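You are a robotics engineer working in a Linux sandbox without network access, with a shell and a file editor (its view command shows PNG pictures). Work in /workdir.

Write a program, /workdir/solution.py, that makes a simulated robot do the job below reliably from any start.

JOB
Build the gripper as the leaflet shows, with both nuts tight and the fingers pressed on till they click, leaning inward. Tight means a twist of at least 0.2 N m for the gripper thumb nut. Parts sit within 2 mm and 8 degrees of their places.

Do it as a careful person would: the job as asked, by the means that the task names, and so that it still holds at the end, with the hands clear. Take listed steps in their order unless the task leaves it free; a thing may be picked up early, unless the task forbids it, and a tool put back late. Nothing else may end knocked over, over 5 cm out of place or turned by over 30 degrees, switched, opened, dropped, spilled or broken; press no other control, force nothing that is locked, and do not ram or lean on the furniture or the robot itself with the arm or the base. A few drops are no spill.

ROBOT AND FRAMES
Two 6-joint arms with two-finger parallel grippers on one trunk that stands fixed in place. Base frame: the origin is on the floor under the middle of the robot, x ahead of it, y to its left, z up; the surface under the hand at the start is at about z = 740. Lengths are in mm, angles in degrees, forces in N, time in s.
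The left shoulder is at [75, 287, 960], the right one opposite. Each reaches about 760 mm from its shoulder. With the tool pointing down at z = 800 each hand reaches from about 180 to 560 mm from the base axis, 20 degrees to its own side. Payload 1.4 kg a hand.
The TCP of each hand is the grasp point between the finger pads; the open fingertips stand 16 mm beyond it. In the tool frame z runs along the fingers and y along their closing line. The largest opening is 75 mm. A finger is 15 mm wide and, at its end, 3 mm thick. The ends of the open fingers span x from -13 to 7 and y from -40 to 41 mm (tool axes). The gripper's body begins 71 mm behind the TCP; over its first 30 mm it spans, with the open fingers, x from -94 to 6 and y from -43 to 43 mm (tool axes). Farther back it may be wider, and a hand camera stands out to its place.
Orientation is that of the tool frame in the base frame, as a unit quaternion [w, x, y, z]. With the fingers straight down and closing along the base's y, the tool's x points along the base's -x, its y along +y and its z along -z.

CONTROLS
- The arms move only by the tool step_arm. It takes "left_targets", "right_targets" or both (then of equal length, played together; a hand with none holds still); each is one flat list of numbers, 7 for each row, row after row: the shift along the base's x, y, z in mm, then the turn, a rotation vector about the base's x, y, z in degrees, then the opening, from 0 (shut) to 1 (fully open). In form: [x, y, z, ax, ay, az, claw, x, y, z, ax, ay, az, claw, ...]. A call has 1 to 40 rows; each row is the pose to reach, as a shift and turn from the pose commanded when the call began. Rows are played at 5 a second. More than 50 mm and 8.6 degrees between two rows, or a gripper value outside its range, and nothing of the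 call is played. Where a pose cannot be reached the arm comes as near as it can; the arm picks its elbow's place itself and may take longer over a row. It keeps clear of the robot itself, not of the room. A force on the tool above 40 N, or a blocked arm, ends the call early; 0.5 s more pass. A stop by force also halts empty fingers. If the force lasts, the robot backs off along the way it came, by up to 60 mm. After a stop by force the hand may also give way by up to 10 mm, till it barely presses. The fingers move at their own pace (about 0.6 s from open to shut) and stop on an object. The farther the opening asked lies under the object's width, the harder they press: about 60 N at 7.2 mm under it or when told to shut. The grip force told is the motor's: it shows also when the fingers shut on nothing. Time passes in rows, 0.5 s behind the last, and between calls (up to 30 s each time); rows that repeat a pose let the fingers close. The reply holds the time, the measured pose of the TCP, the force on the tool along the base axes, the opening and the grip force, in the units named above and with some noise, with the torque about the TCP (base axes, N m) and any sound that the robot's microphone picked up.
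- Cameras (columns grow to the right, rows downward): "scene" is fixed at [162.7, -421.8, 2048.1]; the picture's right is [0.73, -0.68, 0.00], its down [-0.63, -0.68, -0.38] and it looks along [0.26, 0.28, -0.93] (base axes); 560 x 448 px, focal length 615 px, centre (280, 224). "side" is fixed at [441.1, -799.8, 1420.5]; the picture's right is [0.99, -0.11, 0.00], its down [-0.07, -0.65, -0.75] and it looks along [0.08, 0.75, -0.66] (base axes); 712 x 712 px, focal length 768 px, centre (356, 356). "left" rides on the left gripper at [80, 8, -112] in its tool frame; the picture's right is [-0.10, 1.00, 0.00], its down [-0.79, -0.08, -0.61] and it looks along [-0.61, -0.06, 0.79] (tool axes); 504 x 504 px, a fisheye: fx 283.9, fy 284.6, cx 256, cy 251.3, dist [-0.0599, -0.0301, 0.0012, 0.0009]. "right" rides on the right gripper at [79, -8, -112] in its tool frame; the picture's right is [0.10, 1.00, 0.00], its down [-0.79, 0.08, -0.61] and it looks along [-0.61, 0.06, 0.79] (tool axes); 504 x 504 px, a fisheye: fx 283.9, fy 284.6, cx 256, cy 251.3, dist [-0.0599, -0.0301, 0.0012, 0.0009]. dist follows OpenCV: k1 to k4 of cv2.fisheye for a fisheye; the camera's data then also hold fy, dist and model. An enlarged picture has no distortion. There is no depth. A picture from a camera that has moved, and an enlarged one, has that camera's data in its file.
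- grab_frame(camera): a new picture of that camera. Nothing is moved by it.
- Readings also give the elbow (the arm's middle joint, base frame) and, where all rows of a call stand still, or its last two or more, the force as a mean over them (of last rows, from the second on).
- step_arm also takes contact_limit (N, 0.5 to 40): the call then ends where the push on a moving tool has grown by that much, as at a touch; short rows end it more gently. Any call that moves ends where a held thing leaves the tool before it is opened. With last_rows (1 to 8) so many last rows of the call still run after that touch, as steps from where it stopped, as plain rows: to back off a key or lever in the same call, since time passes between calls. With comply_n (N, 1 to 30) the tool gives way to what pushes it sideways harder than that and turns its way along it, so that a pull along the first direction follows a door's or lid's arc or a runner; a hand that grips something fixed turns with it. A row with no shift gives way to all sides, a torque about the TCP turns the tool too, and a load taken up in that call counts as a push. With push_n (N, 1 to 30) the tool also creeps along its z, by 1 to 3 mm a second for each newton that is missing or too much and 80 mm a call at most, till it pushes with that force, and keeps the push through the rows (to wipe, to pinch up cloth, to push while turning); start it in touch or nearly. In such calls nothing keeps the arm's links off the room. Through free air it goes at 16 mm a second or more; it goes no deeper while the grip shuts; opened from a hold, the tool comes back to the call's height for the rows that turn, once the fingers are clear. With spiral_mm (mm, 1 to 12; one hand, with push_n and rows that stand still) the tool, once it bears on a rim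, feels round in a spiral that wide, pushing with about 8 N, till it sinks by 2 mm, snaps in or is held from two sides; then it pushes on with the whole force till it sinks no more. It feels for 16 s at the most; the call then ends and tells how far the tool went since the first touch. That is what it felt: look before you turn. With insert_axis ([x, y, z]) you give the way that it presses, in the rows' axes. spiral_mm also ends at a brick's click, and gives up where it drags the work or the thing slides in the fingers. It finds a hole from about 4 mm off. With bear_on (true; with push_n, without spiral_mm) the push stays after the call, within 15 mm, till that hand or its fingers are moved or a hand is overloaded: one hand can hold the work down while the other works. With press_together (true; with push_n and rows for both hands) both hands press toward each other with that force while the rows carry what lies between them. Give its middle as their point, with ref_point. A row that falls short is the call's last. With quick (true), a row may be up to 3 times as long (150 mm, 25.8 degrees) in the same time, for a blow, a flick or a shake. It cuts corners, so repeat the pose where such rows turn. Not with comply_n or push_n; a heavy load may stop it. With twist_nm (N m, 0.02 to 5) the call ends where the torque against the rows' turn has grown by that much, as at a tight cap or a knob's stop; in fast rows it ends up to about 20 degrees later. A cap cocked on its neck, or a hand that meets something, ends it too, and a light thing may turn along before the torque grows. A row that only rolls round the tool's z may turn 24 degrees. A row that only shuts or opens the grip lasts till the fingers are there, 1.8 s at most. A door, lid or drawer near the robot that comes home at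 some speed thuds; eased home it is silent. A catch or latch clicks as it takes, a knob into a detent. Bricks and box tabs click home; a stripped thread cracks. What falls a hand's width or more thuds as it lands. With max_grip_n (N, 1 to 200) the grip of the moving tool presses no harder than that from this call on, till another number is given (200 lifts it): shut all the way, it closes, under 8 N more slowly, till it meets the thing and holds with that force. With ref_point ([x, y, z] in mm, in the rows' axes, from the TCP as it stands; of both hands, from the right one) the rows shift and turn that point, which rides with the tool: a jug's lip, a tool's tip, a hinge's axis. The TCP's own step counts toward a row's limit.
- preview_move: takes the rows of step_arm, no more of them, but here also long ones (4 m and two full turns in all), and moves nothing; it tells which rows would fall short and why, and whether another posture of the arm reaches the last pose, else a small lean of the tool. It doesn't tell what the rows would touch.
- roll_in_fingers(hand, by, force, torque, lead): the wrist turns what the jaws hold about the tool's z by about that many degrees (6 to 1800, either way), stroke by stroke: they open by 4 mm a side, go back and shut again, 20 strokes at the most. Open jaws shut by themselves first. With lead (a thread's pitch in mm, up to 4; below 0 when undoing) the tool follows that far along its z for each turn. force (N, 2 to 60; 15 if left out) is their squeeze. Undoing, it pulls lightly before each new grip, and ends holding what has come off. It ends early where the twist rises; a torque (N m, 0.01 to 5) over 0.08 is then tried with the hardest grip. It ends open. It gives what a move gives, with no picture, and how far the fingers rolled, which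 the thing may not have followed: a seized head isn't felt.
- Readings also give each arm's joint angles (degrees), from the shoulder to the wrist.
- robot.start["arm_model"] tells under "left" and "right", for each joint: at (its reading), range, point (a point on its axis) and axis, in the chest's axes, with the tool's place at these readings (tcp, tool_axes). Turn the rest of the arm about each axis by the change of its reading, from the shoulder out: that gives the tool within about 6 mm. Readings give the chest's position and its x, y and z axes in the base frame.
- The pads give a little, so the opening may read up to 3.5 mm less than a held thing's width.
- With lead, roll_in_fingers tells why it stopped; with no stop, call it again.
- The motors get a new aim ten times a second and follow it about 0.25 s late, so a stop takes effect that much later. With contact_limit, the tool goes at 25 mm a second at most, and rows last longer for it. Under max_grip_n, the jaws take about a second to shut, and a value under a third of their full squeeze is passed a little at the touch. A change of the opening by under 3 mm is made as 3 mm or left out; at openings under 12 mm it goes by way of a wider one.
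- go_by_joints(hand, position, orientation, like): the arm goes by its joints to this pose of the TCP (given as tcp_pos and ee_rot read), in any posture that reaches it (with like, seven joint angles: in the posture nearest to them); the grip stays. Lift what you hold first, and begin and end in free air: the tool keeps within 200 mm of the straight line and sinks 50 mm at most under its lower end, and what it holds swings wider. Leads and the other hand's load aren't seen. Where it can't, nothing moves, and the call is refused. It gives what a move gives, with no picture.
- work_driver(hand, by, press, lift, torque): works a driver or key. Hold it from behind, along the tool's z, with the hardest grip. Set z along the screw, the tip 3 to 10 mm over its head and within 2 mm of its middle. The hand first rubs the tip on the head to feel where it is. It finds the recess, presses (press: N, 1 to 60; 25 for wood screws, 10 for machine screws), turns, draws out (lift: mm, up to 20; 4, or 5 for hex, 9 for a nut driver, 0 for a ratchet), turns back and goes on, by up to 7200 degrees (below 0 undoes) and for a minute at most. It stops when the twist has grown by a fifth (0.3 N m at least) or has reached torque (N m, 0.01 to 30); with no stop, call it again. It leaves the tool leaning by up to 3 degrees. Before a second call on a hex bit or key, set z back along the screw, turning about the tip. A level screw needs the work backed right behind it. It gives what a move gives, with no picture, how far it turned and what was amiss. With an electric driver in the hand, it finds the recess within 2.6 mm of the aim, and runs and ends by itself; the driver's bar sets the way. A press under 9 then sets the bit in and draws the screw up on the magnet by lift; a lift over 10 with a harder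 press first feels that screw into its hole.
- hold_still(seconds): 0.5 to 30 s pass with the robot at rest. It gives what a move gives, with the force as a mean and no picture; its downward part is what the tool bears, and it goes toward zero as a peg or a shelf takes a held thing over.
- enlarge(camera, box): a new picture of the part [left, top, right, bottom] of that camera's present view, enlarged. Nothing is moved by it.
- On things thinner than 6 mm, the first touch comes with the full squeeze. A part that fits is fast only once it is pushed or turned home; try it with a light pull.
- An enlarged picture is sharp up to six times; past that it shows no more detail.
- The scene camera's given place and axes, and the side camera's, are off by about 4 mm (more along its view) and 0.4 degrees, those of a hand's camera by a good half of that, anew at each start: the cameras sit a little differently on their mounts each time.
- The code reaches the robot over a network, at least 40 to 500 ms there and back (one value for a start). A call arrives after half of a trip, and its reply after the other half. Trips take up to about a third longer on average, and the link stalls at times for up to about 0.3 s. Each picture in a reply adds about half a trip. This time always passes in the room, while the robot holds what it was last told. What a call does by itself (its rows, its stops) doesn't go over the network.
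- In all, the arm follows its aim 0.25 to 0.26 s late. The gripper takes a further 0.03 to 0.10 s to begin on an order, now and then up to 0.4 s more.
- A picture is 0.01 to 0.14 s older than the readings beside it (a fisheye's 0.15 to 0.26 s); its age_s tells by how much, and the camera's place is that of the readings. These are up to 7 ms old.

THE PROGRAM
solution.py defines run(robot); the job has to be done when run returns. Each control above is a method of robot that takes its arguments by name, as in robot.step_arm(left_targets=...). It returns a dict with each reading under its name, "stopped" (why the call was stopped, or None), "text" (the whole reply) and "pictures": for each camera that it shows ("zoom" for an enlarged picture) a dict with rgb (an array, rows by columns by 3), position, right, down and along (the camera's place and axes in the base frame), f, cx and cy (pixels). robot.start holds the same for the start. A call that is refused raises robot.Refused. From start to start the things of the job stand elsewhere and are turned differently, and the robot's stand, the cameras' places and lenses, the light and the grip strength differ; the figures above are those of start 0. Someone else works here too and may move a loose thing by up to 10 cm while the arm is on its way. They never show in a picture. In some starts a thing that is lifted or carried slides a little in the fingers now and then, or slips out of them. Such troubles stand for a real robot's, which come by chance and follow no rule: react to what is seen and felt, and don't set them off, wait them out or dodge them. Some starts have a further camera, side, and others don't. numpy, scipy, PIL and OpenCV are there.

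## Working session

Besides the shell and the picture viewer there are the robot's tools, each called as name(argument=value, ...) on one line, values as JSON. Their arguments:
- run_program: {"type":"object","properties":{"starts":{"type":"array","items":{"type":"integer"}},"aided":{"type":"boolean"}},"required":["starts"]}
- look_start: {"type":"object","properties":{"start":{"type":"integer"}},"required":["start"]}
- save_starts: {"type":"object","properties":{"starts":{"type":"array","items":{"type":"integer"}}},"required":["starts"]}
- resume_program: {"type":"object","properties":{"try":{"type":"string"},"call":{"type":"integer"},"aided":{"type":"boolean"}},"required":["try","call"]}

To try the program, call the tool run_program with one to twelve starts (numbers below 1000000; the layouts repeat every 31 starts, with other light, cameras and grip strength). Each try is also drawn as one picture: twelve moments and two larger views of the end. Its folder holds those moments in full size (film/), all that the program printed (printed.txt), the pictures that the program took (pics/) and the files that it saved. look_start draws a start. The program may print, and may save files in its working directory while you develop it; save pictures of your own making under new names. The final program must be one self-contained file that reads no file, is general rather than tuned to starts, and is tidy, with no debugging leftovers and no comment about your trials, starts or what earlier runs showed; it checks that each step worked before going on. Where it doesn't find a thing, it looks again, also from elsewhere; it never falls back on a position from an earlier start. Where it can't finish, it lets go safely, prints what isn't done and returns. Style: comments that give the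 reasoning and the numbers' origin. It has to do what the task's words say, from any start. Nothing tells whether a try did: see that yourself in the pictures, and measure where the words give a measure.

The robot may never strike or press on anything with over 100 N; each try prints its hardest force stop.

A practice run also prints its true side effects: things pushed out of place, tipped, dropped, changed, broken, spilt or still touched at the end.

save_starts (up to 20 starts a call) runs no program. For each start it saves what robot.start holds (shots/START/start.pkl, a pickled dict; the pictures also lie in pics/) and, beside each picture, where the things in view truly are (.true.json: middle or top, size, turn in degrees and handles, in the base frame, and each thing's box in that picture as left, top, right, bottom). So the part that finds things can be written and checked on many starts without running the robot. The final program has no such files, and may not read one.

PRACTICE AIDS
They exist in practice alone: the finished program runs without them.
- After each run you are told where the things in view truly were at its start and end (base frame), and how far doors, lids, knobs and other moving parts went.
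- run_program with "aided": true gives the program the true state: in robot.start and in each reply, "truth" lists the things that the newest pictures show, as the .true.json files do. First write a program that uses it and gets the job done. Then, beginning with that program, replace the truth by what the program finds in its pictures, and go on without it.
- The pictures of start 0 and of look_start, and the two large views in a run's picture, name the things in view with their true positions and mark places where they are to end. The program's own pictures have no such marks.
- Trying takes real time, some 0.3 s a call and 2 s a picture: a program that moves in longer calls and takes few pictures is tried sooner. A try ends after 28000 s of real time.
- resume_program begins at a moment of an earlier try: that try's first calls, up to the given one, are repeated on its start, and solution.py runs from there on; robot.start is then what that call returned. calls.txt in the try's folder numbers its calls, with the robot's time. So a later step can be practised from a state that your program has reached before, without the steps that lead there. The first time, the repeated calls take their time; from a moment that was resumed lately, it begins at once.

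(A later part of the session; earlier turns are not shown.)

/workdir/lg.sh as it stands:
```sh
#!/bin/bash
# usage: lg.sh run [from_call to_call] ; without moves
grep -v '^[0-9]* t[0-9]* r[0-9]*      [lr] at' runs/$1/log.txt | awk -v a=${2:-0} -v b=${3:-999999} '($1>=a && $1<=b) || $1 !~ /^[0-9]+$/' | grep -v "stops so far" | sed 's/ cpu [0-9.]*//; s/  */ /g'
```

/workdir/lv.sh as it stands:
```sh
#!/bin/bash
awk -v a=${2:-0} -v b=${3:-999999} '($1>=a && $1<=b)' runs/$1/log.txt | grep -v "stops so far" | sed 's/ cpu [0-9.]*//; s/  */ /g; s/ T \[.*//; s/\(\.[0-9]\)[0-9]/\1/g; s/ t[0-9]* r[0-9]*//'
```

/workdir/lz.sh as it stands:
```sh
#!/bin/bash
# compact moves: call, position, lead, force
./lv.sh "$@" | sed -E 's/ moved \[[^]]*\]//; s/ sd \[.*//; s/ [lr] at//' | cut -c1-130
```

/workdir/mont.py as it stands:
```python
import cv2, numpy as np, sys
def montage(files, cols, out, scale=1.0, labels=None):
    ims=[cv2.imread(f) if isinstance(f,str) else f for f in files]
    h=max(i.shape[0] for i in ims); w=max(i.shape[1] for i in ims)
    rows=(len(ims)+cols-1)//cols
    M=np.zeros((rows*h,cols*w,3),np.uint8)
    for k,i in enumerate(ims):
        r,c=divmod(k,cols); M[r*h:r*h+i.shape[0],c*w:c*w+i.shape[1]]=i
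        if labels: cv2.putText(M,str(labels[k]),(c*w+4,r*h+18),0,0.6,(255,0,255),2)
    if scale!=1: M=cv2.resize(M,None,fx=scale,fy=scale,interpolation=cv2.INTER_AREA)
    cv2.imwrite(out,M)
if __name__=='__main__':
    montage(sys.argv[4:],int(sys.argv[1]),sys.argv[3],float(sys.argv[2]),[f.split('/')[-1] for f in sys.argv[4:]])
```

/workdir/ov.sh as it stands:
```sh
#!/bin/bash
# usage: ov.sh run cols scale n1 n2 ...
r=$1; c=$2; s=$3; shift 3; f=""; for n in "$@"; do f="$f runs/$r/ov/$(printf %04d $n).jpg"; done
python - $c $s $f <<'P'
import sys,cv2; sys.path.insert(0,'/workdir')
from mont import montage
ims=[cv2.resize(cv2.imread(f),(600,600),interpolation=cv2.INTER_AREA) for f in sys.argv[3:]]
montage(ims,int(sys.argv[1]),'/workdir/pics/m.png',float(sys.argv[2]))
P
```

```bash
cd /workdir; ./lg.sh 031_start1004 1056 1200 | cut -c1-200 | grep -v " body +" | head -70
```

```text
1056 t1261 r1242 m221 nut +0 held q 0.65 n 95 d [-0.11 0.01 0.12 -0.02 0.26 -0.00] sd [0.25 0.13 0.41] sw -0.9%
1056 t1261 r1242 touched nut [-0.51 -0.09 -1.32 -0.22 0.47 0.50]
1058 t1271 r1263 CHECKPOINT 1058 stroke
1062 t1278 r1270 m224 nut +0 q 0.72 n 94 d [0.04 -0.04 -0.32 0.15 0.03 -0.02] sd [0.39 0.13 0.61] sw -0.7%
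1068 t1285 r1276 NUT [0.00 -0.00 -0.82] body [317.45 -4.24] 93.85 24.80
1069 t1290 r1289 stroke False 431.71 0.08 [4.60 3.30 4.70]
1069 t1290 r1289 CHECKPOINT 1069 stroke
1073 t1297 r1295 m226 nut +0 q 0.76 n 87 d [0.12 -0.00 -0.67 0.08 0.03 -0.03] sd [0.29 0.12 0.48] sw -0.6%
1079 t1304 r1302 NUT [0.01 0.01 -1.46] body [317.66 -4.49] 93.87 24.40
1080 t1309 r1315 stroke False 655.41 0.10 [2.90 3.50 2.60]
1080 t1309 r1315 CHECKPOINT 1080 stroke
1084 t1316 r1323 m228 nut +0 q 0.76 n 86 d [0.15 -0.09 -0.95 0.17 -0.02 -0.06] sd [0.28 0.12 0.44] sw -0.7%
1090 t1324 r1330 NUT [0.01 0.01 -2.29] body [318.49 -5.18] 93.59 24.80
1091 t1328 r1346 stroke False 879.18 0.07 [0.40 0.60 1.60]
1091 t1328 r1346 CHECKPOINT 1091 stroke
1095 t1336 r1355 m230 nut +0 q 0.76 n 86 d [0.13 -0.01 -0.81 0.03 0.04 -0.05] sd [0.26 0.12 0.42] sw -0.6%
1099 t1342 r1361 NUT [0.00 0.02 -3.04] body [317.90 -5.02] 93.73 24.50
1100 t1346 r1374 stroke False 1103.42 0.06 [4.20 2.80 5.30]
1100 t1346 r1374 CHECKPOINT 1100 stroke
1104 t1353 r1381 m232 nut +0 q 0.77 n 86 d [0.12 0.01 -0.84 0.04 0.06 -0.04] sd [0.24 0.12 0.41] sw -0.6%
1108 t1359 r1387 NUT [0.00 0.02 -3.79] body [318.33 -4.75] 93.69 24.60
1109 t1363 r1400 stroke False 1327.07 0.06 [4.80 4.10 4.20]
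1109 t1363 r1400 CHECKPOINT 1109 stroke
1113 t1371 r1407 m234 nut +0 q 0.76 n 86 d [0.13 0.05 -0.80 0.08 0.02 -0.05] sd [0.24 0.12 0.40] sw -0.6%
1117 t1376 r1412 NUT [0.00 0.03 -4.56] body [318.16 -4.21] 93.87 24.60
1118 t1381 r1426 stroke False 1550.95 0.14 [3.70 0.20 3.40]
1118 t1381 r1426 CHECKPOINT 1118 stroke
1122 t1388 r1433 m236 nut +0 q 0.76 n 87 d [0.12 -0.08 -0.77 0.04 0.00 -0.04] sd [0.24 0.12 0.39] sw -0.6%
1126 t1393 r1438 NUT [-0.00 0.04 -5.26] body [318.22 -4.19] 93.78 24.50
1127 t1398 r1453 stroke False 1774.78 0.11 [0.30 -2.10 4.60]
1127 t1398 r1453 CHECKPOINT 1127 stroke
1131 t1405 r1459 m238 nut +0 q 0.75 n 86 d [0.10 -0.07 -0.85 0.04 0.06 -0.04] sd [0.23 0.12 0.39] sw -0.5%
1135 t1410 r1464 NUT [-0.01 0.04 -6.02] body [318.34 -4.23] 93.73 24.80
1136 t1415 r1477 stroke False 1998.80 0.07 [6.10 3.80 4.40]
1136 t1415 r1477 CHECKPOINT 1136 stroke
1140 t1422 r1484 m240 nut +0 q 0.78 n 67 d [0.10 -0.05 -0.96 0.01 0.06 -0.03] sd [0.23 0.11 0.38] sw -0.5%
1144 t1428 r1490 NUT [-0.01 0.04 -6.86] body [318.39 -4.30] 93.73 24.30
1146 t1443 r1529 STOP stopped in row 40 (right hand): the torque grew by the amount asked; the commanded pose is now the measured one
1146 t1443 r1529 stroke True 2205.97 -0.06 [-2.80 -1.50 -1.60]
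1146 t1443 r1529 CHECKPOINT 1146 stroke
1150 t1450 r1534 m242 nut +0 q 0.30 n 86 NONE d [0.00 0.00 0.00 0.00 0.00 0.00] sd [0.33 0.25 0.69] sw -0.5%
1150 t1450 r1534 TROUBLE the nut isn't seen on its stud
1150 t1450 r1534 CHECKPOINT 1150 trouble
1157 t1458 r1539 patch brass 1195.00 [285.91 64.60 744.00]
1158 t1458 r1540 hyp nut 0.94 0.39 116 [317.09 59.60 828.00] [-0.00 0.00 -1.00] 180.00
1158 t1458 r1540 hyp nut 0.94 0.64 96 [318.51 59.60 814.00] [0.00 0.00 1.00] 0.00
1158 t1458 r1540 hyp nut 0.83 0.28 110 [328.99 56.84 826.69] [-1.00 0.00 0.00] 165.00
1158 t1458 r1540 hyp nut 0.83 0.27 110 [328.19 54.22 826.69] [-1.00 0.00 0.00] 150.00
1158 t1458 r1540 hyp nut 0.83 0.26 109 [327.88 58.91 826.69] [-1.00 0.00 0.00] 180.00
1158 t1458 r1540 hyp nut 0.82 0.27 101 [309.80 58.91 826.69] [-1.00 0.00 0.00] 0.00
1158 t1458 r1540 m243 nut +0 q 0.65 n 83 d [-0.22 0.03 -0.59 -0.81 0.70 0.02] sd [0.33 0.13 0.76] sw -0.5%
1158 t1458 r1540 FOUND nut 1.15 [319.06 61.31 813.99] [-0.01 -0.02 1.00] -9.09
1161 t1470 r1545 m244 tray +0 q 0.70 n 448 d [-0.05 -0.04 0.01 -0.01 -0.01 -0.00] sd [0.09 0.11 0.41] sw 0.1%
1162 t1470 r1546 m245 tray +0 q 0.69 n 448 d [-0.07 -0.11 -0.16 0.06 -0.01 0.00] sd [0.09 0.16 0.43] sw -0.0%
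1164 t1470 r1548 m247 nut +0 q 0.85 n 78 d [0.85 -4.15 -0.38 -0.30 0.25 0.13] sd [0.48 0.13 1.92] sw -0.5%
1165 t1470 r1548 m248 nut +0 q 0.77 n 98 d [-0.00 0.01 0.03 -0.01 0.00 0.00] sd [0.20 1.14 2.89] sw -0.1%
1166 t1470 r1549 m249 finger +0 q 0.70 n 264 d [-0.01 0.02 0.01 -0.00 0.02 0.01] sd [0.19 0.47 1.92] sw 2.1%
1167 t1470 r1550 m250 finger +0 q 0.63 n 288 d [-0.01 0.00 -0.05 0.02 -0.00 0.01] sd [0.10 0.43 1.59] sw 0.8%
1168 t1470 r1551 m251 tip +0 q 0.85 n 68 d [0.00 -0.01 -0.04 0.02 -0.01 -0.03] sd [0.14 0.91 2.90] sw -0.5%
1169 t1470 r1551 m252 tip +0 q 0.85 n 68 d [0.00 -0.00 -0.03 0.01 0.01 -0.01] sd [0.09 1.06 3.20] sw -0.9%
1169 t1470 r1552 PLAN nut left cost 0.15 width 25.30 goal 9 tilt 1.49 0.27
1171 t1481 r1556 m253 nut +0 q 0.72 n 89 d [0.16 1.08 0.56 0.42 -0.26 0.07] sd [0.21 0.13 0.42] sw -0.6%
1175 t1484 r1558 m254 nut +0 q 0.67 n 77 d [-0.23 0.60 -0.28 0.07 -0.15 0.01] sd [0.19 0.12 0.33] sw -0.6%
1190 t1502 r1582 m255 nut +0 held q 0.43 n 95 d [-0.38 0.37 -0.83 2.33 -1.65 0.02] sd [0.33 0.12 0.53] sw 1.4%
1190 t1502 r1582 CHECKPOINT 1190 held nut
1191 t1506 r1593 STOP stopped in row 12 (left hand): the held thing left the tool; the commanded pose is now the measured one
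1191 t1506 r1593 TROUBLE it slipped out of the fingers
1191 t1506 r1593 CHECKPOINT 1191 trouble
1200 t1516 r1599 patch brass 1128.00 [302.07 86.26 744.00]
```

```bash
cd /workdir; ./lz.sh 031_start1004 1140 1152; grep -E "^11(4[4-9]) " runs/031_start1004/log.txt | cut -c1-250; ./ov.sh 031_start1004 2 1.0 239 240 241 242
```

```text
1140 m239 body +8 q 0.6 n 237 d [-0.0 -0.1 -0.0 -0.0 -0.0 0.0]
1140 m240 nut +0 q 0.7 n 67 d [0.1 -0.0 -0.9 0.0 0.0 -0.0]
1141 [315.8 59.9 842.6] aim+ [-3.1 -2.3 -17.6] lead [-2.5 0.4 -5.9] p 0.0 w 39.7 F [-1.8 -2.2 0.4]
1142 [316.5 61.1 840.4] aim+ [-0.3 0.7 -4.6] lead [-3.3 0.1 -7.6] p 0.0 w 39.7 F [1.2 0.1 2.2]
1143 [315.0 60.8 835.6] aim+ [-0.7 0.0 -3.2] lead [-2.5 0.5 -6.1] p 0.0 w 39.7 F [2.1 0.6 1.3]
1144 [314.8 60.5 835.3] aim+ [0.0 0.0 0.0] lead [-2.3 1.0 -5.8] p 0.0 w 24.3 F [0.1 -0.9 2.2]
1144 NUT [-0.0 0.0 -6.8] body [318.3 -4.3] 93.7 24.3
1145 [310.7 61.7 833.8] aim+ [-0.0 -0.9 -1.4] lead [-2.9 2.6 -5.9] p 0.0 w 24.3 F [-4.9 -8.6 -0.4]
1146 STOP stopped in row 40 (right hand): the torque grew by the amount asked; the commanded pose is now the measured one
1146 [318.0 61.0 833.5] aim+ [9.4 -3.4 7.7] lead [0.0 0.0 0.0] p 0.0 w 24.2 F [-2.8 -1.5 -1.6]
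1146 stroke True 2205.9 -0.0 [-2.8 -1.5 -1.6]
1146 CHECKPOINT 1146 stroke
1147 [318.1 60.7 833.4] aim+ [0.0 0.0 0.0] lead [0.0 0.3 0.1] p 0.0 w 40.1 F [-1.8 -2.9 -0.4]
1148 [316.7 59.2 838.6] aim+ [0.0 -0.1 12.0] lead [1.2 1.5 6.2] p 0.0 w 40.1 F [-5.0 -5.5 -1.8]
1149 [319.2 59.4 848.1] aim+ [-2.0 3.5 7.8] lead [0.3 0.7 6.1] p 0.0 w 40.1 F [4.2 6.3 -0.3]
1150 m241 body +8 q 0.3 n 231 d [-7.6 -0.3 -0.4 -0.1 0.1 -6.3]
1150 m242 nut +0 q 0.3 n 86 NONE d [0.0 0.0 0.0 0.0 0.0 0.0]
1150 TROUBLE the nut isn't seen on its stud
1150 CHECKPOINT 1150 trouble
1151 [319.3 59.6 848.4] aim+ [0.0 0.0 0.0] lead [0.3 0.7 6.2] p 0.0 w 52.2 F [2.5 4.1 -0.1]
1152 [318.5 58.8 852.5] aim+ [-0.9 -1.7 3.8] lead [0.2 0.1 5.8] p 0.0 w 52.2 F [-0.6 -2.5 -1.2]
1144 t1428 r1490      r at [314.87 60.57 835.39] moved [-0.21 -0.28 -0.31 -0.07 0.04 0.01] aim+ [0.00 0.00 0.00] lead [-2.39 1.05 -5.80] p 0.0 w 24.3 F [0.10 -0.90 2.20] T [0.19 0.01 -0.02]
1144 t1428 r1490 NUT [-0.01 0.04 -6.86] body [318.39 -4.30] 93.73 24.30
1145 t1430 r1499      r at [310.75 61.77 833.89] moved [-4.12 1.19 -1.49 0.38 -0.52 -100.94] aim+ [-0.04 -0.94 -1.49] lead [-2.91 2.60 -5.95] p 0.0 w 24.3 F [-4.90 -8.60 -0.40] T [0.09 -0.06 0.07]
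1146 t1443 r1529   STOP stopped in row 40 (right hand): the torque grew by the amount asked; the commanded pose is now the measured one
1146 t1443 r1529      r at [318.05 61.02 833.53] moved [7.31 -0.74 -0.36 -1.23 -1.05 -106.23] aim+ [9.42 -3.42 7.75] lead [0.00 0.00 0.00] p 0.0 w 24.2 F [-2.80 -1.50 -1.60] T [-0.07 0.10 -0.06]
1146 t1443 r1529 stroke True 2205.97 -0.06 [-2.80 -1.50 -1.60]
1146 t1443 r1529 CHECKPOINT 1146 stroke
1147 t1445 r1531      r at [318.11 60.73 833.46] moved [0.05 -0.29 -0.07 -0.05 -0.05 0.23] aim+ [0.00 0.00 0.00] lead [0.03 0.33 0.11] p 0.0 w 40.1 F [-1.80 -2.90 -0.40] T [-0.03 0.01 -0.06]
1148 t1446 r1531      r at [316.79 59.27 838.64] moved [-1.32 -1.45 5.19 -0.58 0.50 0.12] aim+ [0.06 -0.12 12.00] lead [1.26 1.57 6.25] p 0.0 w 40.1 F [-5.00 -5.50 -1.80] T [0.07 -0.07 -0.03]
1149 t1450 r1533      r at [319.28 59.40 848.10] moved [2.49 0.12 9.46 -0.03 -3.75 -153.64] aim+ [-2.03 3.57 7.80] lead [0.30 0.79 6.14] p 0.0 w 40.1 F [4.20 6.30 -0.30] T [-0.06 0.09 -0.10]
```

View /workdir/pics/m.png

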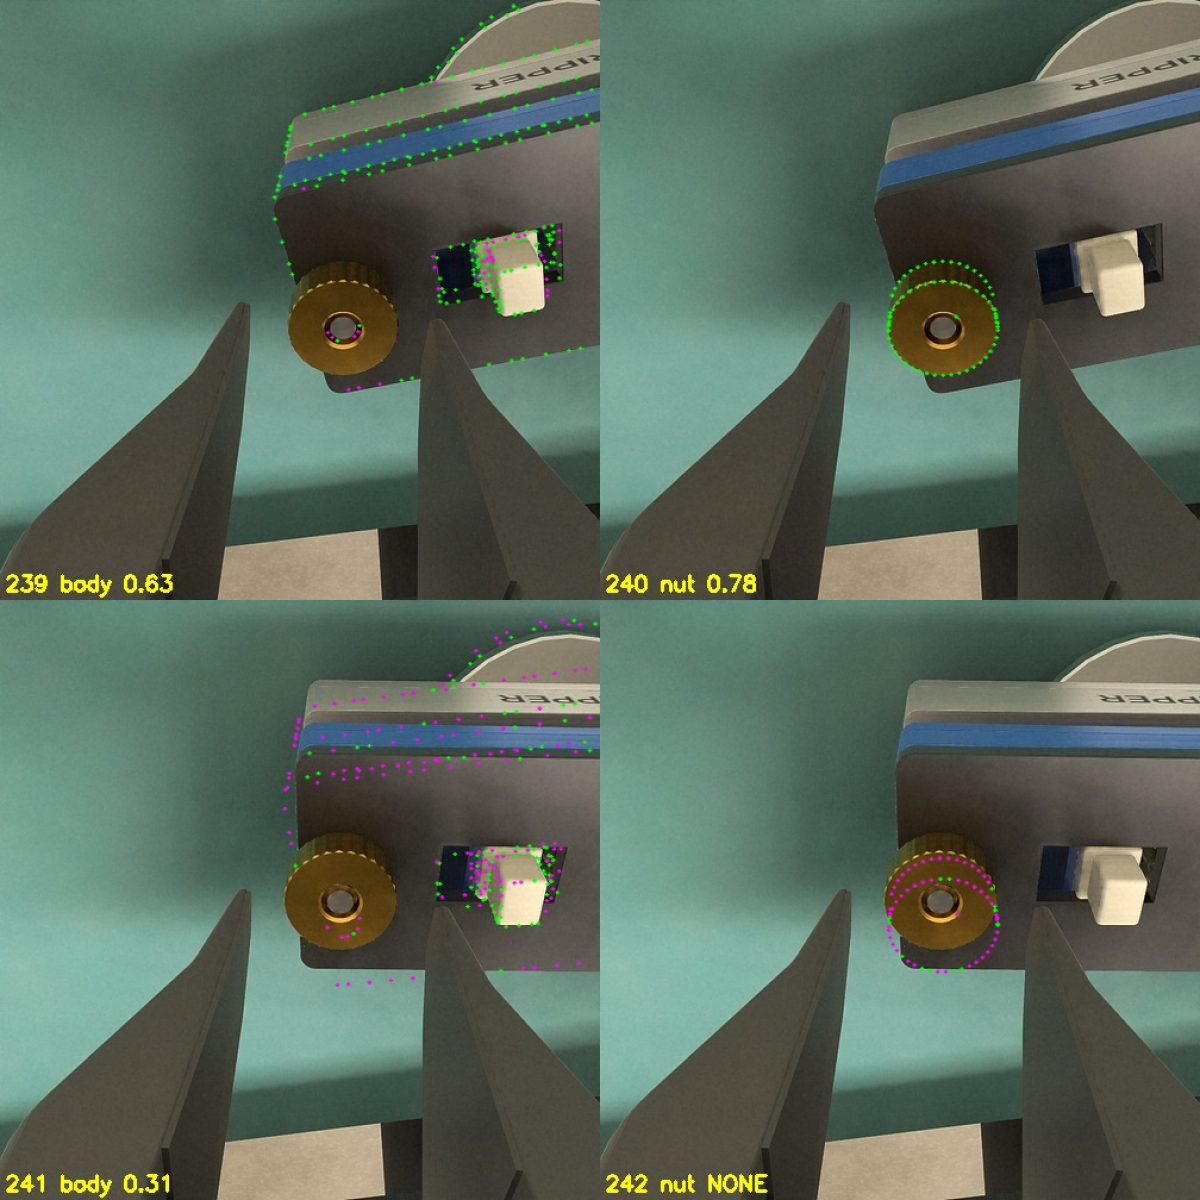

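```bash
cd /workdir; for r in 031_start1005 031_start1007 031_start1008; do echo == $r; grep -E " (NUT|stroke|more|TROUBLE|STOP) " runs/$r/log.txt | awk '$4=="stroke" && $6<1900 {next} $4=="NUT" && $5!="END" {last=$0; next} $4=="stroke"{print last} $4=="more"{printf "%s:%s ", $5,$6; next} {print}' | sed 's/ t[0-9]* r[0-9]*//' | cut -c1-420; done
```

```text
== 031_start1005
943 NUT [-0.06 -0.20 -5.95] body [326.51 8.27] -91.78 24.70
944 stroke False 2040.61 0.10 [4.30 1.10 4.70]
955   STOP stopped in row 34 (right hand): the torque grew by the amount asked; the commanded pose is now the measured one
953 NUT [-0.07 -0.22 -6.81] body [326.54 8.66] -91.88 24.70
955 stroke True 2190.04 -0.05 [-1.40 -1.00 -0.40]
2191.17:0.30 2193.91:0.46 2196.82:0.42 2199.18:0.45 976 NUT END [-0.13 -0.25 -6.88] 2199.18 body [325.92 8.21] -93.43
1262 NUT [-0.08 -0.32 -6.23] body [326.53 8.81] -93.36 24.20
1263 stroke False 1960.81 0.08 [0.00 -1.70 -1.10]
1272 NUT [-0.08 -0.32 -6.55] body [326.49 8.97] -93.36 24.70
1273 stroke False 2033.65 0.14 [-0.70 -6.40 -0.20]
1282 NUT [-0.08 -0.32 -6.96] body [326.71 8.96] -93.32 24.20
1284 stroke False 2106.81 0.10 [-6.50 -11.30 -0.40]
1293   STOP stopped in row 27 (right hand): the torque grew by the amount asked; the commanded pose is now the measured one
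1292 NUT [-0.08 -0.32 -7.23] body [326.71 8.42] -93.46 24.70
1293 stroke True 2175.98 -0.05 [0.00 -0.30 0.00]
2176.89:0.28 2179.80:0.37 2182.93:0.30 2186.32:0.22 2188.85:0.32 2191.60:0.21 2193.94:0.39 2197.29:0.42 2200.09:0.40 2203.19:0.40 2205.34:0.43 2207.55:0.51 1321 NUT END [-0.18 -0.33 -7.67] 2207.55 body [323.96 9.55] -98.49
== 031_start1007
516 TROUBLE something is in the left hand's way
1393 NUT [-0.01 0.12 -5.76] body [314.15 -3.96] 92.47 24.30
1394 stroke False 2037.74 0.09 [1.10 0.30 3.00]
1404   STOP stopped in row 37 (right hand): the torque grew by the amount asked; the commanded pose is now the measured one
1402 NUT [-0.01 0.16 -6.74] body [313.96 -3.83] 92.49 24.80
1404 stroke True 2198.59 -0.02 [-0.70 -1.40 -0.10]
2200.20:0.23 2203.39:0.11 2205.99:0.14 2208.52:0.28 2210.41:0.36 2213.54:0.41 2215.92:0.44 2218.68:0.49 1429 NUT END [0.00 0.15 -7.44] 2218.68 body [313.33 -3.24] 91.79
1555 NUT [0.00 0.04 -5.52] body [314.68 -3.73] 90.43 24.60
1556 stroke False 2041.31 0.12 [4.80 3.40 3.20]
1566   STOP stopped in row 38 (right hand): the torque grew by the amount asked; the commanded pose is now the measured one
1564 NUT [0.00 0.04 -6.28] body [314.59 -3.67] 90.19 24.80
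1566 stroke True 2200.56 -0.02 [1.20 0.20 -0.10]
2201.69:0.19 2205.14:0.13 2207.69:0.19 2210.12:0.31 2212.42:0.34 2215.22:0.50 2218.08:0.48 1589 NUT END [-0.02 0.04 -6.36] 2218.08 body [314.42 -4.03] 89.32
== 031_start1008
135   STOP stopped in row 1 (left hand): the held thing left the tool; the commanded pose is now the measured one
135 TROUBLE it slipped out of the fingers
136   STOP stopped in row 1 (left hand): the held thing left the tool; the commanded pose is now the measured one
320 TROUBLE the spacer isn't where it was
1177 TROUBLE the nut isn't where it was
1455 NUT [0.02 0.13 -4.84] body [309.63 -9.89] 92.57 24.90
1456 stroke False 1997.30 0.08 [6.40 5.50 4.10]
1467   STOP stopped in row 33 (right hand): the torque grew by the amount asked; the commanded pose is now the measured one
1465 NUT [0.02 0.13 -5.54] body [308.70 -10.11] 92.21 24.20
1467 stroke True 2188.67 -0.02 [-1.70 -2.00 -1.30]
2190.16:0.18 2193.69:0.17 2196.27:0.12 2198.91:0.32 2202.07:0.21 2204.46:0.34 2206.82:0.44 2210.28:0.47 2213.96:0.36 2217.16:0.33 2218.83:0.42 2223.10:0.34 2226.14:0.27 2228.61:0.34 2231.95:0.31 2235.03:0.29 1500 NUT END [0.04 0.11 -6.13] 2235.03 body [295.00 -12.29] 86.44
1528 TROUBLE the body isn't where it was
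1738 NUT [-0.39 -0.17 -6.03] body [281.30 -6.10] 54.74 24.40
1739 stroke False 2005.21 0.10 [4.40 1.00 4.70]
1747 NUT [-0.41 -0.18 -6.71] body [281.34 -5.89] 54.76 24.40
1749 stroke False 2172.21 0.18 [-0.70 -1.70 2.90]
1758   STOP stopped in row 8 (right hand): the torque grew by the amount asked; the commanded pose is now the measured one
1757 NUT [-0.43 -0.19 -7.33] body [280.72 -6.63] 54.72 24.60
1758 stroke True 2188.98 -0.11 [0.20 0.80 1.80]
2189.55:0.29 2192.12:0.38 2194.75:0.34 2197.64:0.37 2200.94:0.29 2204.40:0.24 2207.71:0.18 2210.31:0.29 2212.54:0.35 2214.89:0.55 2217.48:0.61 1786 NUT END [-0.52 -0.12 -8.33] 2217.48 body [280.19 -6.76] 53.70
2078 TROUBLE the tip isn't where it was
```

```bash
cd /workdir; grep -E "^(14[6-9][0-9]|15[0-2][0-9]) " runs/031_start1008/log.txt | grep -v " more " | sed -E 's/ t[0-9]* r[0-9]*//; s/  */ /g; s/(\.[0-9])[0-9]( |\])/\1\2/g; s/ sd \[.*//; s/ aim\+ \[[^]]*\]//; s/ p [0-9.]*//' | cut -c1-150 | awk 'NR>3' | head -75
```

```text
1462 r at [308.4 54.9 839.7] moved [0.2 1.6 -2.9 0.3 -0.1 0.2] lead [-6.4 0.9 -2.7] w 39.6 F [-1.2 -4.4 0.4] T [0.0 0.0 -0.0]
1463 r at [307.3 56.0 839.4] moved [-1.0 1.1 -0.2 0.0 -0.0 0.1] lead [-6.0 0.2 -4.5] w 39.6 F [1.3 1.0 1.7] T [-0.0 0.0 -0.0]
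1464 r at [306.6 55.5 836.4] moved [-0.6 -0.5 -3.0 -0.2 0.1 0.0] lead [-5.5 0.6 -3.3] w 39.6 F [-0.9 -4.9 0.7] T [0.0 -0.0 0.0]
1465 r at [306.7 55.2 836.4] moved [0.1 -0.3 -0.0 -0.0 -0.0 -0.1] lead [-5.5 2.1 -3.2] w 24.2 F [-0.4 -1.2 1.6] T [0.0 0.0 0.0]
1465 NUT [0.0 0.1 -5.5] body [308.7 -10.1] 92.2 24.20
1466 r at [302.1 55.1 834.9] moved [-4.5 -0.1 -1.4 0.2 -0.4 -102.5] lead [-5.6 4.7 -2.7] w 24.2 F [0.1 -1.7 0.8] T [-0.0 0.0 0.1]
1467 STOP stopped in row 33 (right hand): the torque grew by the amount asked; the commanded pose is now the measured one
1467 r at [304.2 57.9 836.1] moved [2.0 2.8 1.2 -0.4 -0.0 -88.8] lead [0.0 0.0 0.0] w 24.2 F [-1.7 -2.0 -1.3] T [-0.0 0.0 -0.0]
1467 stroke True 2188.6 -0.0 [-1.7 -2.0 -1.3]
1467 CHECKPOINT 1467 stroke
1468 r at [304.3 57.8 836.2] moved [0.1 -0.1 0.0 0.0 -0.0 0.1] lead [0.2 -0.2 -0.1] w 40.3 F [-1.2 -2.6 0.8] T [0.0 -0.0 -0.0]
1469 r at [304.0 56.3 841.9] moved [-0.3 -1.4 5.6 -0.4 0.3 0.0] lead [0.4 1.8 5.9] w 40.3 F [-2.7 -5.9 -2.3] T [0.0 -0.0 -0.0]
1470 r at [309.1 54.5 849.6] moved [5.1 -1.7 7.6 -1.1 -1.7 -168.8] lead [0.3 0.8 5.7] w 40.3 F [3.7 7.4 -1.0] T [0.0 -0.0 -0.0]
1471 m321 body +8 q 0.6 n 217 d [-5.1 0.6 0.1 -0.0 0.0 -7.5]
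1471 m322 nut +0 q 0.7 n 86 d [0.0 -0.1 -0.6 0.0 0.0 -0.0]
1472 r at [309.6 55.6 844.3] moved [-0.3 -0.9 -4.6 0.3 -0.2 0.1] lead [-1.3 -2.4 -6.8] w 40.3 F [1.1 1.5 1.6] T [-0.0 0.0 -0.0]
1473 r at [309.3 54.4 839.1] moved [-0.3 -1.1 -5.1 -0.4 0.2 -0.0] lead [-0.0 -1.4 -6.9] w 40.3 F [-0.9 -0.7 1.9] T [-0.0 0.0 0.0]
1474 r at [308.6 53.8 835.1] moved [-0.7 -0.6 -4.0 -0.4 0.2 0.0] lead [0.5 0.7 -4.4] w 40.3 F [0.3 1.3 0.2] T [-0.0 0.0 -0.0]
1475 r at [309.9 55.5 834.6] moved [1.2 1.7 -0.4 0.4 -0.2 -0.0] lead [0.8 0.1 -3.9] w 40.3 F [-1.7 -2.7 0.4] T [-0.0 0.0 -0.0]
1476 r at [309.5 55.4 834.4] moved [-0.3 -0.1 -0.2 -0.1 0.0 0.2] lead [1.1 1.7 -3.5] w 24.6 F [-1.1 -2.4 -0.1] T [0.0 -0.1 -0.0]
1476 NUT [0.0 0.1 -6.0] body [303.6 -9.6] 84.6 24.60
1477 r at [309.2 54.3 833.7] moved [-0.3 -1.0 -0.7 -0.1 0.0 -1.4] lead [1.0 2.0 -3.5] w 24.6 F [-1.6 -2.8 0.5] T [0.2 -0.0 0.1]
1478 r at [309.6 54.0 833.6] moved [0.4 -0.3 -0.0 0.1 -0.0 -3.5] lead [1.1 1.8 -3.4] w 24.4 F [-3.5 -6.7 0.5] T [-0.0 -0.0 0.1]
1479 r at [309.5 54.0 833.8] moved [-0.1 -0.0 0.1 0.0 0.0 -2.5] lead [0.4 2.3 -3.7] w 24.2 F [-3.1 -3.6 2.6] T [-0.0 0.0 0.1]
1480 r at [308.9 54.4 834.0] moved [-0.5 0.4 0.2 -0.1 0.0 -2.6] lead [2.0 1.1 -4.0] w 24.2 F [0.3 -2.7 0.2] T [0.0 0.0 0.3]
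1481 r at [309.2 55.0 833.6] moved [0.3 0.5 -0.3 -0.1 0.0 -3.1] lead [1.5 0.7 -3.6] w 24.2 F [-4.5 -10.9 0.0] T [0.4 -0.0 0.2]
1482 r at [308.8 54.7 833.7] moved [-0.4 -0.2 0.1 0.0 -0.1 -2.3] lead [0.2 1.8 -3.9] w 24.2 F [-2.5 -5.2 0.6] T [0.0 0.0 0.3]
1483 r at [309.0 54.9 833.6] moved [0.1 0.2 -0.1 0.0 -0.0 -2.3] lead [0.2 1.7 -3.8] w 24.2 F [-2.5 -6.0 0.6] T [0.0 0.0 0.4]
1484 r at [309.7 54.7 833.8] moved [0.7 -0.2 0.2 -0.0 -0.2 -3.4] lead [-0.3 1.7 -4.2] w 24.2 F [1.2 -1.5 -0.1] T [0.0 0.1 0.4]
1485 r at [309.0 55.7 833.7] moved [-0.6 1.0 -0.1 0.0 -0.0 -3.6] lead [-1.8 2.0 -4.0] w 24.2 F [1.0 -2.1 1.1] T [0.2 0.0 0.3]
1486 r at [310.2 55.3 833.8] moved [1.1 -0.4 0.0 -0.0 -0.0 -3.2] lead [-3.4 2.7 -4.1] w 24.2 F [2.8 1.0 1.8] T [0.2 0.1 0.3]
1487 r at [310.3 54.7 833.5] moved [0.1 -0.6 -0.2 -0.1 -0.1 -1.6] lead [-3.2 3.1 -3.9] w 24.2 F [-1.6 -7.2 0.8] T [0.0 0.0 0.4]
1488 r at [311.2 54.0 833.6] moved [0.8 -0.6 0.1 -0.2 -0.2 -4.2] lead [-4.7 4.1 -3.9] w 24.2 F [1.4 -4.2 0.3] T [0.2 0.1 0.3]
1489 r at [312.1 53.1 833.4] moved [0.9 -0.9 -0.2 -0.1 0.1 -3.0] lead [-5.9 5.0 -3.6] w 24.2 F [-2.4 -9.4 -0.2] T [0.3 -0.0 0.2]
1490 r at [312.3 52.2 833.2] moved [0.1 -0.8 -0.1 -0.3 -0.2 -2.4] lead [-6.3 5.8 -3.3] w 24.2 F [-3.1 -11.5 0.5] T [0.4 -0.0 0.3]
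1491 r at [313.2 51.0 833.1] moved [0.8 -1.2 -0.1 -0.0 -0.1 -3.3] lead [-7.5 7.0 -3.2] w 24.2 F [-0.7 -9.1 -0.7] T [0.4 -0.0 0.3]
1492 r at [313.7 50.0 833.0] moved [0.4 -0.9 -0.0 -0.3 -0.2 -3.0] lead [-8.3 7.9 -3.0] w 24.2 F [-1.4 -9.4 -0.1] T [0.4 -0.1 0.2]
1493 r at [315.5 48.6 833.2] moved [1.8 -1.3 0.2 -0.1 -0.2 -0.0] lead [-0.6 3.4 -4.1] w 24.2 F [-4.0 -7.9 0.1] T [0.3 -0.3 0.0]
1494 r at [316.1 49.5 832.7] moved [0.6 0.8 -0.5 0.2 -0.0 -0.0] lead [-1.1 1.0 -3.7] w 40.3 F [-1.5 -4.5 -0.4] T [-0.0 -0.0 -0.0]
1495 r at [316.6 50.1 835.3] moved [0.5 0.5 2.5 0.1 -0.1 0.1] lead [-0.6 2.2 7.7] w 40.3 F [5.5 8.7 -0.2] T [-0.0 0.0 -0.0]
1496 r at [317.1 51.5 844.6] moved [0.5 1.4 9.3 0.9 -0.4 -0.0] lead [-1.9 0.3 5.7] w 40.3 F [1.2 3.4 -1.1] T [0.0 -0.0 0.0]
1497 r at [316.7 50.2 848.6] moved [-0.4 -1.3 3.9 -0.0 0.0 0.0] lead [-1.0 -0.5 8.0] w 40.3 F [3.7 7.7 -0.6] T [0.0 -0.0 -0.0]
1498 r at [314.3 47.2 867.3] moved [-2.4 -2.9 18.7 -1.1 0.7 -0.0] lead [0.9 1.6 8.4] w 40.3 F [0.0 -0.8 -2.4] T [0.0 -0.0 0.0]
1499 m323 body +9 q 0.3 n 280 d [-8.2 -2.5 0.1 0.0 0.0 1.7]
1499 m324 slider +0 q 0.2 n 116 NONE d [0.0 0.0 0.0 0.0 0.0 0.0]
1499 m325 slider +0 q 0.5 n 150 d [-0.3 0.0 0.3 -0.0 -0.1 -0.0]
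1500 m326 nut +0 q 0.2 n 74 NONE d [0.0 0.0 0.0 0.0 0.0 0.0]
1500 NUT END [0.0 0.1 -6.1] 2235.0 body [295.0 -12.2] 86.44
1500 CHECKPOINT 1500 step 10 nut 2
1500 PLAN nut right cost 0.0 width 25.3 goal 0 tilt 0.0 0.24
1502 r at [482.4 -401.5 802.0] moved [167.9 -449.2 -65.6 1.8 -1.1 -53.9] lead [-2.5 -0.0 -6.5] w 36.3 F [1.3 0.8 1.3] T [-0.0 0.0 -0.0]
1503 m327 nut +0 q 0.6 n 95 d [-1.8 1.4 0.0 -0.0 0.1 -0.0]
1504 r at [481.0 -401.8 794.0] moved [-4.3 0.5 -7.8 0.0 0.5 -0.4] lead [-3.3 0.8 -6.6] w 36.3 F [1.7 0.4 1.4] T [-0.0 0.0 0.0]
1505 r at [479.7 -401.4 786.7] moved [-1.3 0.4 -7.3 0.1 0.4 -0.0] lead [-2.5 1.3 -7.2] w 36.3 F [-5.1 1.2 2.9] T [-0.0 0.0 0.0]
1506 r at [477.7 -401.3 779.6] moved [-1.9 0.0 -7.1 0.1 0.6 -0.0] lead [-0.6 0.3 -5.1] w 36.3 F [-4.0 0.8 0.5] T [-0.0 0.0 -0.0]
1507 r at [478.2 -401.6 779.2] moved [0.5 -0.2 -0.4 -0.0 -0.1 -0.1] lead [0.0 0.1 -4.6] w 36.3 F [1.2 -0.6 0.5] T [0.0 0.0 0.1]
1508 r at [478.1 -401.7 778.2] moved [-0.0 -0.1 -0.9 0.0 0.0 -0.0] lead [1.0 0.2 -3.8] w 36.3 F [-6.9 0.9 2.2] T [-0.0 0.0 0.0]
1509 r at [480.2 -401.4 778.3] moved [2.0 0.3 0.1 0.1 -0.5 -0.0] lead [0.7 0.8 -3.9] w 36.3 F [-3.9 0.2 1.0] T [0.0 0.0 0.0]
1510 m328 nut +0 q 0.6 n 95 d [-0.2 -0.5 0.0 -0.0 0.0 -0.0]
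1511 r at [479.9 -401.0 772.3] moved [-2.6 0.1 -5.8 -0.0 0.5 -0.0] lead [-0.2 -0.2 -5.1] w 36.3 F [-8.3 0.2 1.7] T [0.0 0.0 -0.0]
1512 r at [480.1 -400.4 769.0] moved [0.2 0.6 -3.2 0.0 0.1 0.2] lead [0.0 0.7 -5.3] w 36.3 F [-2.0 0.5 1.2] T [0.0 0.0 -0.0]
1513 r at [480.6 -400.5 768.1] moved [0.5 -0.1 -0.9 -0.0 -0.1 -0.0] lead [-0.6 0.1 -6.0] w 36.3 F [-1.2 0.2 2.1] T [0.0 0.0 0.0]
1514 r at [481.7 -400.7 767.6] moved [1.0 -0.1 -0.5 -0.0 -0.2 0.0] lead [-2.0 0.1 -6.2] w 36.3 F [-0.5 -0.1 1.7] T [0.0 0.0 -0.0]
1515 r at [481.1 -400.4 767.1] moved [-0.6 0.3 -0.4 0.0 0.1 0.0] lead [-3.6 0.5 -5.7] w 36.3 F [1.9 0.6 0.8] T [-0.0 0.0 -0.0]
1516 r at [481.0 -400.4 767.0] moved [-0.1 0.0 -0.0 0.0 0.0 -0.0] lead [-3.8 -0.2 -5.6] w 36.3 F [0.3 0.3 0.5] T [-0.0 0.0 -0.0]
1517 r at [478.8 -400.2 765.7] moved [-2.1 0.2 -1.3 0.0 0.5 0.0] lead [-2.3 -1.1 -4.1] w 36.3 F [-4.7 0.8 1.2] T [0.0 -0.0 -0.0]
1518 r at [478.9 -400.8 766.0] moved [0.0 -0.6 0.3 0.0 -0.0 0.0] lead [-0.7 -1.5 -4.4] w 36.3 F [-2.4 1.0 2.4] T [-0.0 0.0 -0.0]
1519 r at [478.0 -400.6 764.2] moved [-0.8 0.2 -1.8 0.0 0.2 -0.0] lead [0.9 -2.0 -4.0] w 36.3 F [-3.7 1.0 2.8] T [-0.0 0.0 -0.0]
1520 r at [480.6 -401.4 766.3] moved [2.6 -0.8 2.1 -0.0 -0.5 -0.0] lead [2.1 -1.4 1.8] w 36.3 F [-4.4 1.5 0.3] T [0.0 -0.0 -0.0]
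1521 r at [480.7 -401.8 766.8] moved [0.0 -0.3 0.4 -0.0 -0.0 -0.1] lead [0.7 -1.7 1.3] w 24.9 F [1.9 -0.4 -0.5] T [0.0 0.0 0.0]
1522 r at [480.5 -401.9 767.4] moved [-0.1 -0.0 0.5 -0.0 0.0 -0.0] lead [2.8 -2.1 7.3] w 24.9 F [2.3 0.2 -1.4] T [0.0 -0.0 0.0]
1523 r at [481.3 -402.1 774.8] moved [0.7 -0.1 7.4 -0.0 -0.3 -0.0] lead [1.7 -1.8 9.4] w 24.9 F [5.3 -1.2 -2.8] T [0.0 -0.0 -0.0]
1524 r at [481.6 -401.7 786.0] moved [0.2 0.4 11.1 0.0 -0.4 0.1] lead [0.8 -1.2 8.1] w 24.9 F [4.1 0.0 -2.8] T [-0.0 -0.0 -0.0]
1525 r at [475.8 -400.9 793.1] moved [-5.7 0.7 7.0 0.1 1.4 -0.1] lead [5.9 -1.7 12.1] w 24.9 F [-6.1 1.1 -1.4] T [0.0 -0.0 -0.0]
1526 m329 nut +0 held q 0.6 n 95 d [0.0 0.0 0.2 -0.5 0.1 -0.1]
```

```bash
cd /workdir; for r in 031_start1004 031_start1007 031_start1005 023_start5; do echo $r; grep "touched frame" runs/$r/log.txt | sed -E 's/ t[0-9]* r[0-9]* touched frame//' | head -22; done; ./lz.sh 031_start1004 408 424; grep -c . runs/031_start1004/calls.txt; ls runs/031_start1004/pics | head -5
```

```text
031_start1004
420 [1.32 1.99 23.53 0.27 0.02 -0.15]
439 [1.75 2.79 23.88 0.34 -0.29 0.11]
467 [0.95 3.28 26.01 0.32 -0.61 -0.30]
502 [-1.35 -0.92 28.09 -0.97 -0.25 -0.34]
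522 [0.79 3.61 22.82 0.01 -0.93 -0.23]
555 [-0.48 2.76 23.95 -0.70 -0.11 -1.38]
704 [0.12 0.47 0.87 0.75 -0.29 -0.23]
031_start1007
434 [1.41 2.36 23.23 0.02 0.36 -0.09]
454 [1.01 2.64 24.24 0.44 -0.45 -0.01]
482 [0.23 3.22 25.16 0.13 -0.59 -0.36]
611 [-0.79 1.24 35.17 0.28 0.00 0.12]
628 [0.55 2.98 35.66 -0.02 -0.46 -0.38]
648 [0.94 3.19 34.27 0.25 -0.27 -0.51]
665 [-0.79 -0.88 34.66 0.01 -0.06 -0.62]
681 [0.53 3.86 34.85 -0.18 -0.32 -0.47]
697 [0.37 -1.65 34.07 -0.49 -0.52 -0.70]
715 [1.33 3.91 34.93 -0.28 -0.26 -0.79]
729 [-3.29 -1.28 33.87 -0.79 -0.60 -3.69]
760 [-0.53 1.05 34.48 0.67 0.04 0.35]
783 [-0.02 -1.00 21.97 0.53 0.38 0.01]
800 [0.15 -0.71 22.22 0.55 0.68 -0.08]
817 [0.20 -0.68 22.18 0.46 1.00 -0.12]
835 [0.24 -0.92 22.15 0.42 0.73 0.06]
852 [0.90 -0.12 22.50 0.17 0.97 -0.05]
868 [0.10 -1.07 22.61 0.40 0.34 0.16]
884 [0.40 0.27 22.74 0.13 0.72 -0.42]
925 [-0.17 -1.61 13.38 -2.85 -0.26 -0.06]
947 [0.20 -0.48 2.29 -1.02 -0.62 -0.13]
031_start1005
420 [0.52 -0.33 22.83 0.03 0.28 -0.12]
434 [0.57 -0.11 23.26 0.14 0.48 -0.04]
450 [1.08 1.50 23.75 0.09 0.15 -0.20]
478 [-0.18 -0.44 1.17 0.35 0.36 -0.01]
023_start5
366 [0.06 -0.73 22.38 -0.68 -0.68 -0.30]
373 [-0.36 -0.69 22.03 -0.58 -1.14 -0.21]
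380 [-0.26 -0.90 21.84 -0.50 -1.35 -0.40]
387 [-0.11 -0.90 22.39 -0.48 -1.37 -0.44]
394 [-0.28 -1.00 21.82 -0.43 -1.69 -0.62]
401 [-0.23 -1.00 21.96 -0.41 -1.65 -0.62]
437 [-0.09 -0.02 35.45 -0.41 -0.21 -0.58]
445 [-0.19 0.92 35.30 -0.20 0.22 -0.27]
453 [1.85 0.41 35.41 -0.00 -0.96 0.46]
461 [-1.17 0.92 35.38 -0.08 -0.32 0.68]
469 [-0.40 0.54 35.38 -0.08 1.10 -0.62]
477 [-0.73 -0.17 34.79 -0.35 0.34 -0.61]
523 [0.43 -0.72 0.29 -0.94 -1.14 0.55]
408 [319.4 -2.6 848.3] aim+ [0.6 -0.1 0.0] lead [4.3 2.9 2.0] p 0.0 w 57.9 F [-2.9 4.0 -2.2]
409 [320.4 -3.1 847.7] aim+ [0.4 -0.3 0.0] lead [3.5 3.4 2.2] p 0.0 w 57.9 F [-0.7 -0.9 -1.2]
410 [320.4 -3.1 847.7] aim+ [-1.0 -0.5 -1.6] lead [2.7 3.0 0.9] p 0.0 w 57.9 F [-1.3 1.0 -1.5]
411 [320.0 -2.5 845.3] aim+ [-0.3 0.0 -1.5] lead [3.2 2.6 1.9] p 0.9 w 57.9 F [-3.7 5.4 -1.8]
412 [320.1 -2.6 843.6] aim+ [-0.0 -0.3 -1.5] lead [2.7 2.2 2.1] p 0.0 w 57.9 F [-3.1 1.9 -2.9]
413 [320.5 -3.1 842.8] aim+ [-0.0 -0.0 -3.5] lead [2.4 2.8 -0.5] p 0.0 w 57.9 F [-1.4 0.5 -1.5]
414 [320.5 -3.2 838.5] aim+ [-0.1 0.0 -3.5] lead [2.2 3.0 0.1] p 1.9 w 57.9 F [0.6 -2.6 -1.4]
415 [320.5 -3.1 836.2] aim+ [-0.1 0.1 -3.5] lead [1.9 2.9 -0.9] p 0.0 w 57.9 F [-0.4 -0.5 -0.2]
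416 [320.5 -3.2 835.4] aim+ [-0.1 0.0 -3.5] lead [2.0 3.4 -3.7] p 0.0 w 57.9 F [0.4 -0.8 1.9]
417 [320.7 -3.4 835.1] aim+ [-0.1 0.1 -3.5] lead [1.5 3.7 -6.9] p 2.1 w 57.9 F [2.7 -4.0 4.0]
418 [320.6 -3.3 834.8] aim+ [-0.2 0.2 -3.4] lead [1.4 3.9 -10.2] p 5.0 w 57.9 F [2.9 -3.5 5.3]
419 [320.6 -3.3 834.8] aim+ [-0.1 0.1 -3.4] lead [1.3 4.0 -13.6] p 8.0 w 57.9 F [2.8 -4.3 6.5]
420 m83 frame +0 held q 0.7 n 365 d [-0.0 -0.1 -0.0 0.3 0.1 0.0]
420 m84 body +3 q 0.4 n 35 d [-0.3 -2.4 -0.2 -0.1 0.0 0.0]
420 touched frame [1.3 1.9 23.5 0.2 0.0 -0.1]
421 [320.7 -2.2 835.5] aim+ [2.6 -0.5 15.7] lead [3.9 2.7 1.2] p 11.3 w 57.9 F [-0.3 0.0 -2.0]
422 [320.3 -1.9 836.0] aim+ [-0.9 -2.2 12.6] lead [4.3 1.1 12.9] p 0.0 w 57.9 F [2.2 -2.9 -4.0]
423 [320.4 -2.3 837.1] aim+ [-0.5 -1.2 3.3] lead [3.9 1.0 14.8] p 0.0 w 57.9 F [6.0 -7.3 -4.4]
424 [320.4 -2.4 839.3] aim+ [-0.6 -1.0 2.2] lead [3.2 -0.3 14.8] p 0.0 w 57.9 F [1.9 -2.5 -4.3]
1507
000_left.json
000_left.png
000_right.json
000_right.png
000_scene.json
```

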